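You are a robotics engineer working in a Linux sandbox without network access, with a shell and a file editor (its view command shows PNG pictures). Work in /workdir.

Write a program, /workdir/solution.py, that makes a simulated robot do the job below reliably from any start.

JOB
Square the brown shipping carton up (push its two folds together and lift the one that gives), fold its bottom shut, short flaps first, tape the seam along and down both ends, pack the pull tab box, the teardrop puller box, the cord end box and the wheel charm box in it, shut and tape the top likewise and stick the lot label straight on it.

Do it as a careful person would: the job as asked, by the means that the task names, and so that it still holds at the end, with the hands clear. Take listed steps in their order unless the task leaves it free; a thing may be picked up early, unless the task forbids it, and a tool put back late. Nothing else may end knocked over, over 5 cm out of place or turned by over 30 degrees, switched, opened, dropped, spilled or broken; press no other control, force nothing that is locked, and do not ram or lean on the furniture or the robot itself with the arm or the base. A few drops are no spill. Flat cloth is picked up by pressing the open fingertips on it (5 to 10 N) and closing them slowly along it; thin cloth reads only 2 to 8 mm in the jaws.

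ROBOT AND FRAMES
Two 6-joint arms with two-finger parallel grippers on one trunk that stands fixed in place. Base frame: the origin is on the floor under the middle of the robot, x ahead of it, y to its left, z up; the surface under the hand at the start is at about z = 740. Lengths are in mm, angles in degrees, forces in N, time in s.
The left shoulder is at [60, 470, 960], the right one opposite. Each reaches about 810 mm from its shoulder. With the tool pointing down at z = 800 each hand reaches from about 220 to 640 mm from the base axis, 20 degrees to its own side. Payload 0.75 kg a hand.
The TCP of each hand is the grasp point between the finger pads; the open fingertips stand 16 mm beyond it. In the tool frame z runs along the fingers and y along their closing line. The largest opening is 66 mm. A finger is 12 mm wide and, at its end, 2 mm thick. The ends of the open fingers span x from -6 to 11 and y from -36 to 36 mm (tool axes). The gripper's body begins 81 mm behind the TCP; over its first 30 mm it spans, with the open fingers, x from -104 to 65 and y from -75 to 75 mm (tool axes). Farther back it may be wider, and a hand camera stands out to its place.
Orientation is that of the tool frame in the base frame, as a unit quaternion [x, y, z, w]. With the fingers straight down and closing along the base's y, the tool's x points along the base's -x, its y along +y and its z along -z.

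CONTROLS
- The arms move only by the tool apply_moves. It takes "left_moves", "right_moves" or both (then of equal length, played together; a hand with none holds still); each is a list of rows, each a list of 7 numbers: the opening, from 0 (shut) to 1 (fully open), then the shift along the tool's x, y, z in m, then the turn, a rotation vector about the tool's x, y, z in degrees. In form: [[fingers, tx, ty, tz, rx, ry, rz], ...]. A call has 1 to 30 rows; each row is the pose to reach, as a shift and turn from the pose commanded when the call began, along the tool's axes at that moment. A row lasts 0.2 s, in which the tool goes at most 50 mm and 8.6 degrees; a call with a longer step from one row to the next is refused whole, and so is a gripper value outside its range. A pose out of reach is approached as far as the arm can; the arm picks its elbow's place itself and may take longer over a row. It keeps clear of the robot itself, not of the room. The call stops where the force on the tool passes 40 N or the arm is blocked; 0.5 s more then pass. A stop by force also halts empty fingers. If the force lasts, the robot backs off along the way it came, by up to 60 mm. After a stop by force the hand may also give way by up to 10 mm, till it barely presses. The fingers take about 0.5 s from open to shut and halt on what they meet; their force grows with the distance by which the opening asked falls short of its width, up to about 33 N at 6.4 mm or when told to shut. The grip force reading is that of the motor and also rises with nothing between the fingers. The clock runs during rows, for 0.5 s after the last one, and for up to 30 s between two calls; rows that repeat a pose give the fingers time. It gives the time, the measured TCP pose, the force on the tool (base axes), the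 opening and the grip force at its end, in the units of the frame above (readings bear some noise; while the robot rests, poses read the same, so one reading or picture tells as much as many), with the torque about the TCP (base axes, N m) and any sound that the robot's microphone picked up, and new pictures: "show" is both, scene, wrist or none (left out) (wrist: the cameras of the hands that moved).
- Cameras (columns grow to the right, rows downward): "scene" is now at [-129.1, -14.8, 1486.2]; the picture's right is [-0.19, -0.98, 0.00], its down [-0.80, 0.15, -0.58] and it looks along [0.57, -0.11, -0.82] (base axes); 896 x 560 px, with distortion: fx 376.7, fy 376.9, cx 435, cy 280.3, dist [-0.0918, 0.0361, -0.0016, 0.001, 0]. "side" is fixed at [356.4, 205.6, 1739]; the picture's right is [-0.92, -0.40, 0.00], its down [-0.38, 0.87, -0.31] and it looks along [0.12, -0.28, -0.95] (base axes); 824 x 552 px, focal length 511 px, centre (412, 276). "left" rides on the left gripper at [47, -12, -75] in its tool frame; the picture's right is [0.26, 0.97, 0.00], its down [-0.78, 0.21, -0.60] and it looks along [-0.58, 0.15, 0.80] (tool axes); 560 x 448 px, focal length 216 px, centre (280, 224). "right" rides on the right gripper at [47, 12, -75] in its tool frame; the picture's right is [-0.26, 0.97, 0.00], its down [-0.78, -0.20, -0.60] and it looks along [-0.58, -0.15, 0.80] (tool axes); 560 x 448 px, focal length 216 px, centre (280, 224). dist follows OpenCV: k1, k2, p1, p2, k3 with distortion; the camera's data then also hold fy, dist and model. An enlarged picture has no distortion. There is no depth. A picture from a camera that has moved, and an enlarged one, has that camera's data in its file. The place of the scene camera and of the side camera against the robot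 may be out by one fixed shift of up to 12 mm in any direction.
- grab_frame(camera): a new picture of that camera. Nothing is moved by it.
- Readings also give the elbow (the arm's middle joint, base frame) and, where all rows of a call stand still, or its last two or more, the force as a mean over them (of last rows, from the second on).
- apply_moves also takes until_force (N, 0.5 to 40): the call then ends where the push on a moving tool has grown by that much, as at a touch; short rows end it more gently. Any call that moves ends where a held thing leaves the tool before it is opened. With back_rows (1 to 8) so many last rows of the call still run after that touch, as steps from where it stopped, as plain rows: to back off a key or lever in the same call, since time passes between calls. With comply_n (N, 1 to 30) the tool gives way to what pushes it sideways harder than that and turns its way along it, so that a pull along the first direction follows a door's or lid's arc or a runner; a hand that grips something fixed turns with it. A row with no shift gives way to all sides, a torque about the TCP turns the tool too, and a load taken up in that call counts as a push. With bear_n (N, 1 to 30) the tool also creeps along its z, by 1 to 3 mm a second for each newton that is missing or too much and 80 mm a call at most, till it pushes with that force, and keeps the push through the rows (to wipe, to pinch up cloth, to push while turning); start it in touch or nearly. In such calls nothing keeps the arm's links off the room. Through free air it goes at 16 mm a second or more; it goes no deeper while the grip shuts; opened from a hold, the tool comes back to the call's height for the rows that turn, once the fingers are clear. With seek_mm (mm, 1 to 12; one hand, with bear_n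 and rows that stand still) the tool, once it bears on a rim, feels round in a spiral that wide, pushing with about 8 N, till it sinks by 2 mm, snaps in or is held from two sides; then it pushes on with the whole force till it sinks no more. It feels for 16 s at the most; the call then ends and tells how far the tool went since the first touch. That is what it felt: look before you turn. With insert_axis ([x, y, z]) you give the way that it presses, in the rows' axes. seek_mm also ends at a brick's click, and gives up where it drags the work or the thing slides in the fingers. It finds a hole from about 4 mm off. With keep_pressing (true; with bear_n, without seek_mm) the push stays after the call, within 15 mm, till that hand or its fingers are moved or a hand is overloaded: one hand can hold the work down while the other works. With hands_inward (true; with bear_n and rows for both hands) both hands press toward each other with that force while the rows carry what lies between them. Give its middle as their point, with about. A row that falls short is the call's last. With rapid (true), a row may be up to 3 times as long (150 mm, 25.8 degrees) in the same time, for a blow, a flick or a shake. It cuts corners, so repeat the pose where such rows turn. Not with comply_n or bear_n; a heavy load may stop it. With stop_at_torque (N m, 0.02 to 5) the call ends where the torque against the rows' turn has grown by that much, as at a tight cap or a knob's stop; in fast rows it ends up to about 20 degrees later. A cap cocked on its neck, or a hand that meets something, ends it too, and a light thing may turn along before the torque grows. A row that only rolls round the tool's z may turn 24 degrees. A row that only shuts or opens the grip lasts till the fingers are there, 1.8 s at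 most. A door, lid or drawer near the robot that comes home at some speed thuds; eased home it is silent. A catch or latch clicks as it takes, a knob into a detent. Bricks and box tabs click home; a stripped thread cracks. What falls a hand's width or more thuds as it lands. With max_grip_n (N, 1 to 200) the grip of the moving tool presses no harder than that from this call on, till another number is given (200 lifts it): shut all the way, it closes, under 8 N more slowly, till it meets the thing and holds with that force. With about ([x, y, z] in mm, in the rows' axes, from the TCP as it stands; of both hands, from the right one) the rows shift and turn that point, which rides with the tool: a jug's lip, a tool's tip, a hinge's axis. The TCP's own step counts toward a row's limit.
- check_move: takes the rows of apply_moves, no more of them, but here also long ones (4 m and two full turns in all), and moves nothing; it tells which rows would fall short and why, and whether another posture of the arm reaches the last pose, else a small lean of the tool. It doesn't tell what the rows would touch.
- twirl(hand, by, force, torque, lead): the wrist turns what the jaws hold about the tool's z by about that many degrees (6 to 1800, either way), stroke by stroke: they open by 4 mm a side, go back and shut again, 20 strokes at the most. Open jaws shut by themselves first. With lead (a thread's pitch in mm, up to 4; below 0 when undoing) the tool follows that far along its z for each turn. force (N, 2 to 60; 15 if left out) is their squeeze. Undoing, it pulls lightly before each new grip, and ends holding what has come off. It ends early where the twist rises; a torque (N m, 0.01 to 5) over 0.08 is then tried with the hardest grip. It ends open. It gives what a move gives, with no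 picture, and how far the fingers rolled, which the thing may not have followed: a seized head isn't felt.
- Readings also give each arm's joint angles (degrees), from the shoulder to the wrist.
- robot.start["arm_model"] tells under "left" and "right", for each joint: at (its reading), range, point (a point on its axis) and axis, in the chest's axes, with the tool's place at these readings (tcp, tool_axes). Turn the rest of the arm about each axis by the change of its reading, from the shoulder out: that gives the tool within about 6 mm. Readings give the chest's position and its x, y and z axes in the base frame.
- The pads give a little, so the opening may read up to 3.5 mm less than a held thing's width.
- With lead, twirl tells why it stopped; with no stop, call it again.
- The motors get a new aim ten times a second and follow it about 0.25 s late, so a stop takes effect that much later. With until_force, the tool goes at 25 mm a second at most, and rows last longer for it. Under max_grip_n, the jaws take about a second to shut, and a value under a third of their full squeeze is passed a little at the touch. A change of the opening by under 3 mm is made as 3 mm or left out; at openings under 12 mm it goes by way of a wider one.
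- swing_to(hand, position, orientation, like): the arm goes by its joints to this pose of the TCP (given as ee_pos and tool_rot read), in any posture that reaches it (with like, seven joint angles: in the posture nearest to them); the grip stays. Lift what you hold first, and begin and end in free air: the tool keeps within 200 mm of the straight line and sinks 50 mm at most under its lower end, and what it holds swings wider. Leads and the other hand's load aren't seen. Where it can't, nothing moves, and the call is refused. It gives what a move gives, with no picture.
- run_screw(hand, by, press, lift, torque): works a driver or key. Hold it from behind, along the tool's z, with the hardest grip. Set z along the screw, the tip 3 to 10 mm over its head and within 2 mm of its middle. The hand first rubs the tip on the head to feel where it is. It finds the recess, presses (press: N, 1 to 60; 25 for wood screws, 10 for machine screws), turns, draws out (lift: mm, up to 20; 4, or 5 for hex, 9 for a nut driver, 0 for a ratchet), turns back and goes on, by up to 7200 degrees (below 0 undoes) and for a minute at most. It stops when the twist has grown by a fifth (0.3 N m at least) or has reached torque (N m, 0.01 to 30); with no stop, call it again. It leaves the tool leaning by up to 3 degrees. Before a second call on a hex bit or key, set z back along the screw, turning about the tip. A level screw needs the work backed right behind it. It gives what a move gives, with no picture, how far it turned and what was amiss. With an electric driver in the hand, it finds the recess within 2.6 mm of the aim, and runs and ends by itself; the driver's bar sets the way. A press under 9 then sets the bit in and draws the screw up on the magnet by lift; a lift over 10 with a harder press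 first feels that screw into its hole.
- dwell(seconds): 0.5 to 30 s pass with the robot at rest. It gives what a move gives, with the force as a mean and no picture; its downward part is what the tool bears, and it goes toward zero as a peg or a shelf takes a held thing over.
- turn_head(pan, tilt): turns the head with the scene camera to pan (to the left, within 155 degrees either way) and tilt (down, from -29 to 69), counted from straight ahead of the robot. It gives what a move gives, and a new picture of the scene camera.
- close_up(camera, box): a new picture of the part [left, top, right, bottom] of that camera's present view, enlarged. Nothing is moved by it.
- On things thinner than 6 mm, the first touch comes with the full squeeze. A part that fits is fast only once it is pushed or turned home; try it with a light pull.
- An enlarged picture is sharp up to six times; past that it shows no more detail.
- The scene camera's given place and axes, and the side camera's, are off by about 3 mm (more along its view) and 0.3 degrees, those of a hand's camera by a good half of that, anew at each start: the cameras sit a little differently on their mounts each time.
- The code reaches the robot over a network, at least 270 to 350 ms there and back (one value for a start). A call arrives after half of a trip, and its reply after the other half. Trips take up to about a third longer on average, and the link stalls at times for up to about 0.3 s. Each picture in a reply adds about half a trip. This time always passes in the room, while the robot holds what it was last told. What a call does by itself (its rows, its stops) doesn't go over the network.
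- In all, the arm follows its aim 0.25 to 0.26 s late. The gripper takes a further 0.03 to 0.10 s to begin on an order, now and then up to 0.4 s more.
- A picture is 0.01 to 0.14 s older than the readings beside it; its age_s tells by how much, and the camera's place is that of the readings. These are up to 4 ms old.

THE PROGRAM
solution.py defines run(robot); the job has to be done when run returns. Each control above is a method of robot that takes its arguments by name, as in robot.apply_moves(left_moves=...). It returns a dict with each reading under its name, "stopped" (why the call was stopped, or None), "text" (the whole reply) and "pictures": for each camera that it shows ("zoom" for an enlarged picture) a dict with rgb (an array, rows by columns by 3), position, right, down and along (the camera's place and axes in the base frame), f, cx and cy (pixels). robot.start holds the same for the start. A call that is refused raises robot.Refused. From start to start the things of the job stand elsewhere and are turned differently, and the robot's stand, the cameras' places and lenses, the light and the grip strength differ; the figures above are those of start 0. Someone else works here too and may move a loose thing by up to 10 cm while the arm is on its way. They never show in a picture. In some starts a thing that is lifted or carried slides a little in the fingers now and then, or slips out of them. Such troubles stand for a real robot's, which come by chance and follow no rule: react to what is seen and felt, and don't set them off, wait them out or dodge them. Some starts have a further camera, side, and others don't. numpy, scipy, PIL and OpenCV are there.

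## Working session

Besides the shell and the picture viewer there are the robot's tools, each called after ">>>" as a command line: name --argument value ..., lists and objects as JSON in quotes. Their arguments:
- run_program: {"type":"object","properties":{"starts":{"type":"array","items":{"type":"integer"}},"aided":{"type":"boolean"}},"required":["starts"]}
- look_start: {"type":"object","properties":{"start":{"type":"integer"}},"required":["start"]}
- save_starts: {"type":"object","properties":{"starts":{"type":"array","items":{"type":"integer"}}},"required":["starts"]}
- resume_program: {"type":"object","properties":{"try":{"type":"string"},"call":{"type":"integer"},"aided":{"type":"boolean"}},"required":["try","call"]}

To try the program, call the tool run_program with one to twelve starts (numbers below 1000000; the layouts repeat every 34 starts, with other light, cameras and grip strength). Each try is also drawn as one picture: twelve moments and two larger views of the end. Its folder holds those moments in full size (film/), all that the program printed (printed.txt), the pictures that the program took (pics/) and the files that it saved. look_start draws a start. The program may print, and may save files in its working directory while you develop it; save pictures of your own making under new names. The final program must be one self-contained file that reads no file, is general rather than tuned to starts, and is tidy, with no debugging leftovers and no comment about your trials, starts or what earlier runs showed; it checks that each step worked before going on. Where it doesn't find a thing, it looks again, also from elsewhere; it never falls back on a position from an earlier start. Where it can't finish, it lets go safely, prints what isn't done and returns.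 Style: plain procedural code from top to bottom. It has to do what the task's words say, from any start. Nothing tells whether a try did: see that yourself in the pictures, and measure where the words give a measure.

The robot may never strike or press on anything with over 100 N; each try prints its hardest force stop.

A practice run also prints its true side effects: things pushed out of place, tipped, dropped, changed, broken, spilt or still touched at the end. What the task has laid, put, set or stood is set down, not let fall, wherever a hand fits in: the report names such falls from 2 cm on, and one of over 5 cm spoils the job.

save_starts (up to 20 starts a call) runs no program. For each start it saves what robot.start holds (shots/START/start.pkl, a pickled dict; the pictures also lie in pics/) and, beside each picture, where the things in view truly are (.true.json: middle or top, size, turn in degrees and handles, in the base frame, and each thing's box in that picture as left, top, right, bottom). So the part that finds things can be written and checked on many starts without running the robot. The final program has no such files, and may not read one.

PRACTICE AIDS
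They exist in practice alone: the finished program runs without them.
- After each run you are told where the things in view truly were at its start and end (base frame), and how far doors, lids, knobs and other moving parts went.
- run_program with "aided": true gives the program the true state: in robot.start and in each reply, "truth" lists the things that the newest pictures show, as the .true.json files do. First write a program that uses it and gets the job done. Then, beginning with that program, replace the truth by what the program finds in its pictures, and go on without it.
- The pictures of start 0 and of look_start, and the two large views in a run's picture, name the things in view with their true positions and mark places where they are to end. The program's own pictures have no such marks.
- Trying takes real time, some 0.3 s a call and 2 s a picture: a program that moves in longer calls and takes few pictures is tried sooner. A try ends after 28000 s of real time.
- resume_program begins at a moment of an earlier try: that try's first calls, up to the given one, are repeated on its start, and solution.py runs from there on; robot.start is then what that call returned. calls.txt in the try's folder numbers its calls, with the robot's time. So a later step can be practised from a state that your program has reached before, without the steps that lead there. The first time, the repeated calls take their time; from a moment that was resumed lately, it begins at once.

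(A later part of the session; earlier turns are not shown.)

View /workdir/runs/115_start146/taped909.png

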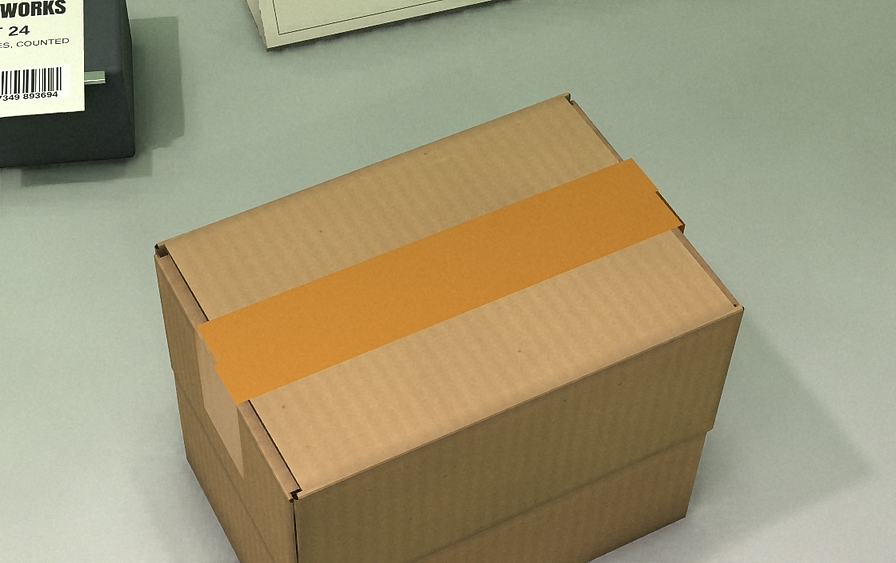

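```bash
cd /workdir && cp /tmp/steps_0216.py dev/steps.py && cmp solution.py runs/113_start145/solution.py && echo SAME_AS_RUN_113 && python3 -m py_compile solution.py && wc -l solution.py && echo "--- file access / leftovers:" && grep -n -i -E "open\(|pickle|imwrite|imread|truth|DRY|snap\(|debug|TODO|start [0-9]+|trial|earlier run" solution.py; echo "--- imports:"; grep -n -E "^(import|from) " solution.py; echo "--- comments:"; grep -n "#" solution.py | cut -c1-170 | head -30; echo "--- run:"; sed -n '/^def run(/,$p' solution.py; for d in runs/113_start*; do echo "$d: $(tail -1 $d/printed.txt | cut -c1-170)"; done
```

```text
SAME_AS_RUN_113
2069 solution.py
--- file access / leftovers:
363:    todo, gone, free = list(ways), dict.fromkeys(ways, 0), {}
364:    while todo and min(gone[h] for h in todo) < reach:
365:        steps = {h: np.clip(6 * give(h, ways[h]), 3, 8) for h in todo}
366:        move(**{h: to(aim(h) + steps[h] * ways[h]) for h in todo}, step=8)
367:        for h in list(todo):
373:                todo.remove(h)
378:    return not todo
2039:    todo = ['square the carton', 'shut its bottom', 'tape its bottom', 'pack the boxes', 'shut its top', 'tape its top',
2046:        todo.remove('square the carton')
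2049:        todo.remove('shut its bottom')
2051:        todo.remove('tape its bottom')
2056:        todo.remove('pack the boxes')
2060:        todo.remove('shut its top')
2063:        todo.remove('tape its top')
2068:        print(f'Stopped, as {trouble}. Not done: {", ".join(todo)}.')
--- imports:
5:import re
6:from functools import partial
7:from itertools import product
9:import numpy as np
10:import cv2
11:from scipy.spatial.transform import Rotation
--- comments:
18:# Joint servos: stiffness (N m / rad), droop under the arm's weight (deg / N m), friction band (deg).
33:# ---------------------------------------------------------------- geometry
86:# ---------------------------------------------------------------- arms
395:# ---------------------------------------------------------------- pictures
566:# ---------------------------------------------------------------- finding things
572:# The flat carton: x across its folds, y to the left; its upper layer bulges a little.
577:# The red parts of the tape gun, x from its handle to its roller.
677:# For each thing: how to spot it, its radius, and the middle and reach of the part of the table where it belongs.
786:# ---------------------------------------------------------------- calibration
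788:# Places and rolls from which each hand's camera views the flat carton.
794:# Unknowns: the carton's pose; each camera's shift and turn on its mount; each arm's joint offsets and shift.
852:# ---------------------------------------------------------------- making room
990:# ---------------------------------------------------------------- boxes
1179:# ---------------------------------------------------------------- squaring
1347:# ---------------------------------------------------------------- folding
1529:# ---------------------------------------------------------------- taping
1782:# ---------------------------------------------------------------- carrying the carton
1842:# ---------------------------------------------------------------- packing and labelling
1844:# For each box in turn: its place along the seam, the level that it stands on, and the tilt that keeps the hand off the flaps.
1976:# ---------------------------------------------------------------- the job
--- run:
def run(robot):
    todo = ['square the carton', 'shut its bottom', 'tape its bottom', 'pack the boxes', 'shut its top', 'tape its top',
            'stick the label on']
    try:
        get_ready(robot)

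        attempt(square_carton, tries=4)
        attempt(stand_carton_up, site['standing'])
        todo.remove('square the carton')

        attempt(shut_flaps, site['taping'] + [5, -11, -3])
        todo.remove('shut its bottom')
        attempt(tape_up, seen['tape gun'], hands=['right'], tries=5)
        todo.remove('tape its bottom')

        attempt(turn_over, site['packing'])
        for name, place in zip(BOXES, PACKING):
            attempt(pack_box, name, *place, tries=5)
        todo.remove('pack the boxes')

        attempt(shift_carton, site['taping'])
        attempt(shut_flaps, site['taping'])
        todo.remove('shut its top')
        attempt(tape_up, site['gun'], hands=['right'], tries=5)
        attempt(move_gun, site['gun'])
        todo.remove('tape its top')

        attempt(label_carton)
        print('The carton is packed, taped and labelled.')
    except Exception as trouble:
        print(f'Stopped, as {trouble}. Not done: {", ".join(todo)}.')
        let_go(HANDS)
runs/113_start137: The carton is packed, taped and labelled.
runs/113_start138: The carton is packed, taped and labelled.
runs/113_start145: The carton is packed, taped and labelled.
runs/113_start146: Stopped, as the tape does not cover the seam. Not done: tape its bottom, pack the boxes, shut its top, tape its top, stick the label on.
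runs/113_start147: The carton is packed, taped and labelled.
runs/113_start148: The carton is packed, taped and labelled.
runs/113_start149: The carton is packed, taped and labelled.
runs/113_start150: The carton is packed, taped and labelled.
runs/113_start151: The carton is packed, taped and labelled.
runs/113_start152: The carton is packed, taped and labelled.
runs/113_start153: The carton is packed, taped and labelled.
runs/113_start154: The carton is packed, taped and labelled.
```

View /workdir/v/ends.png

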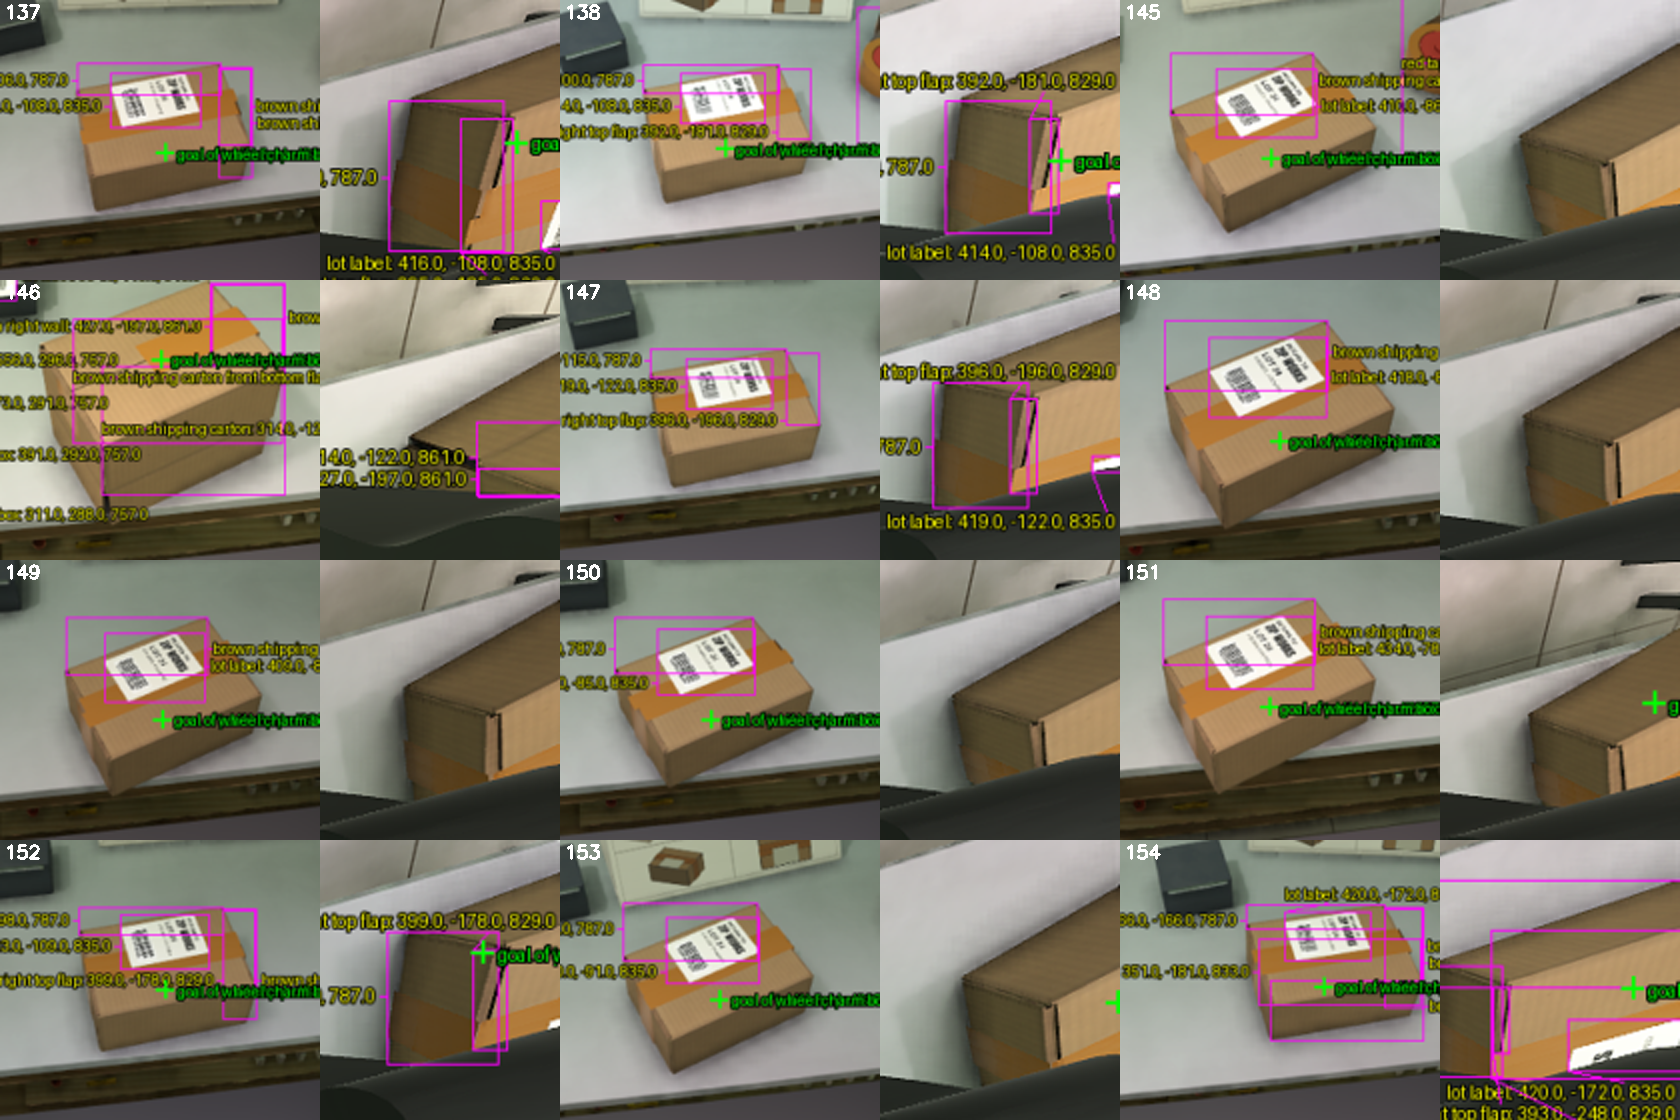

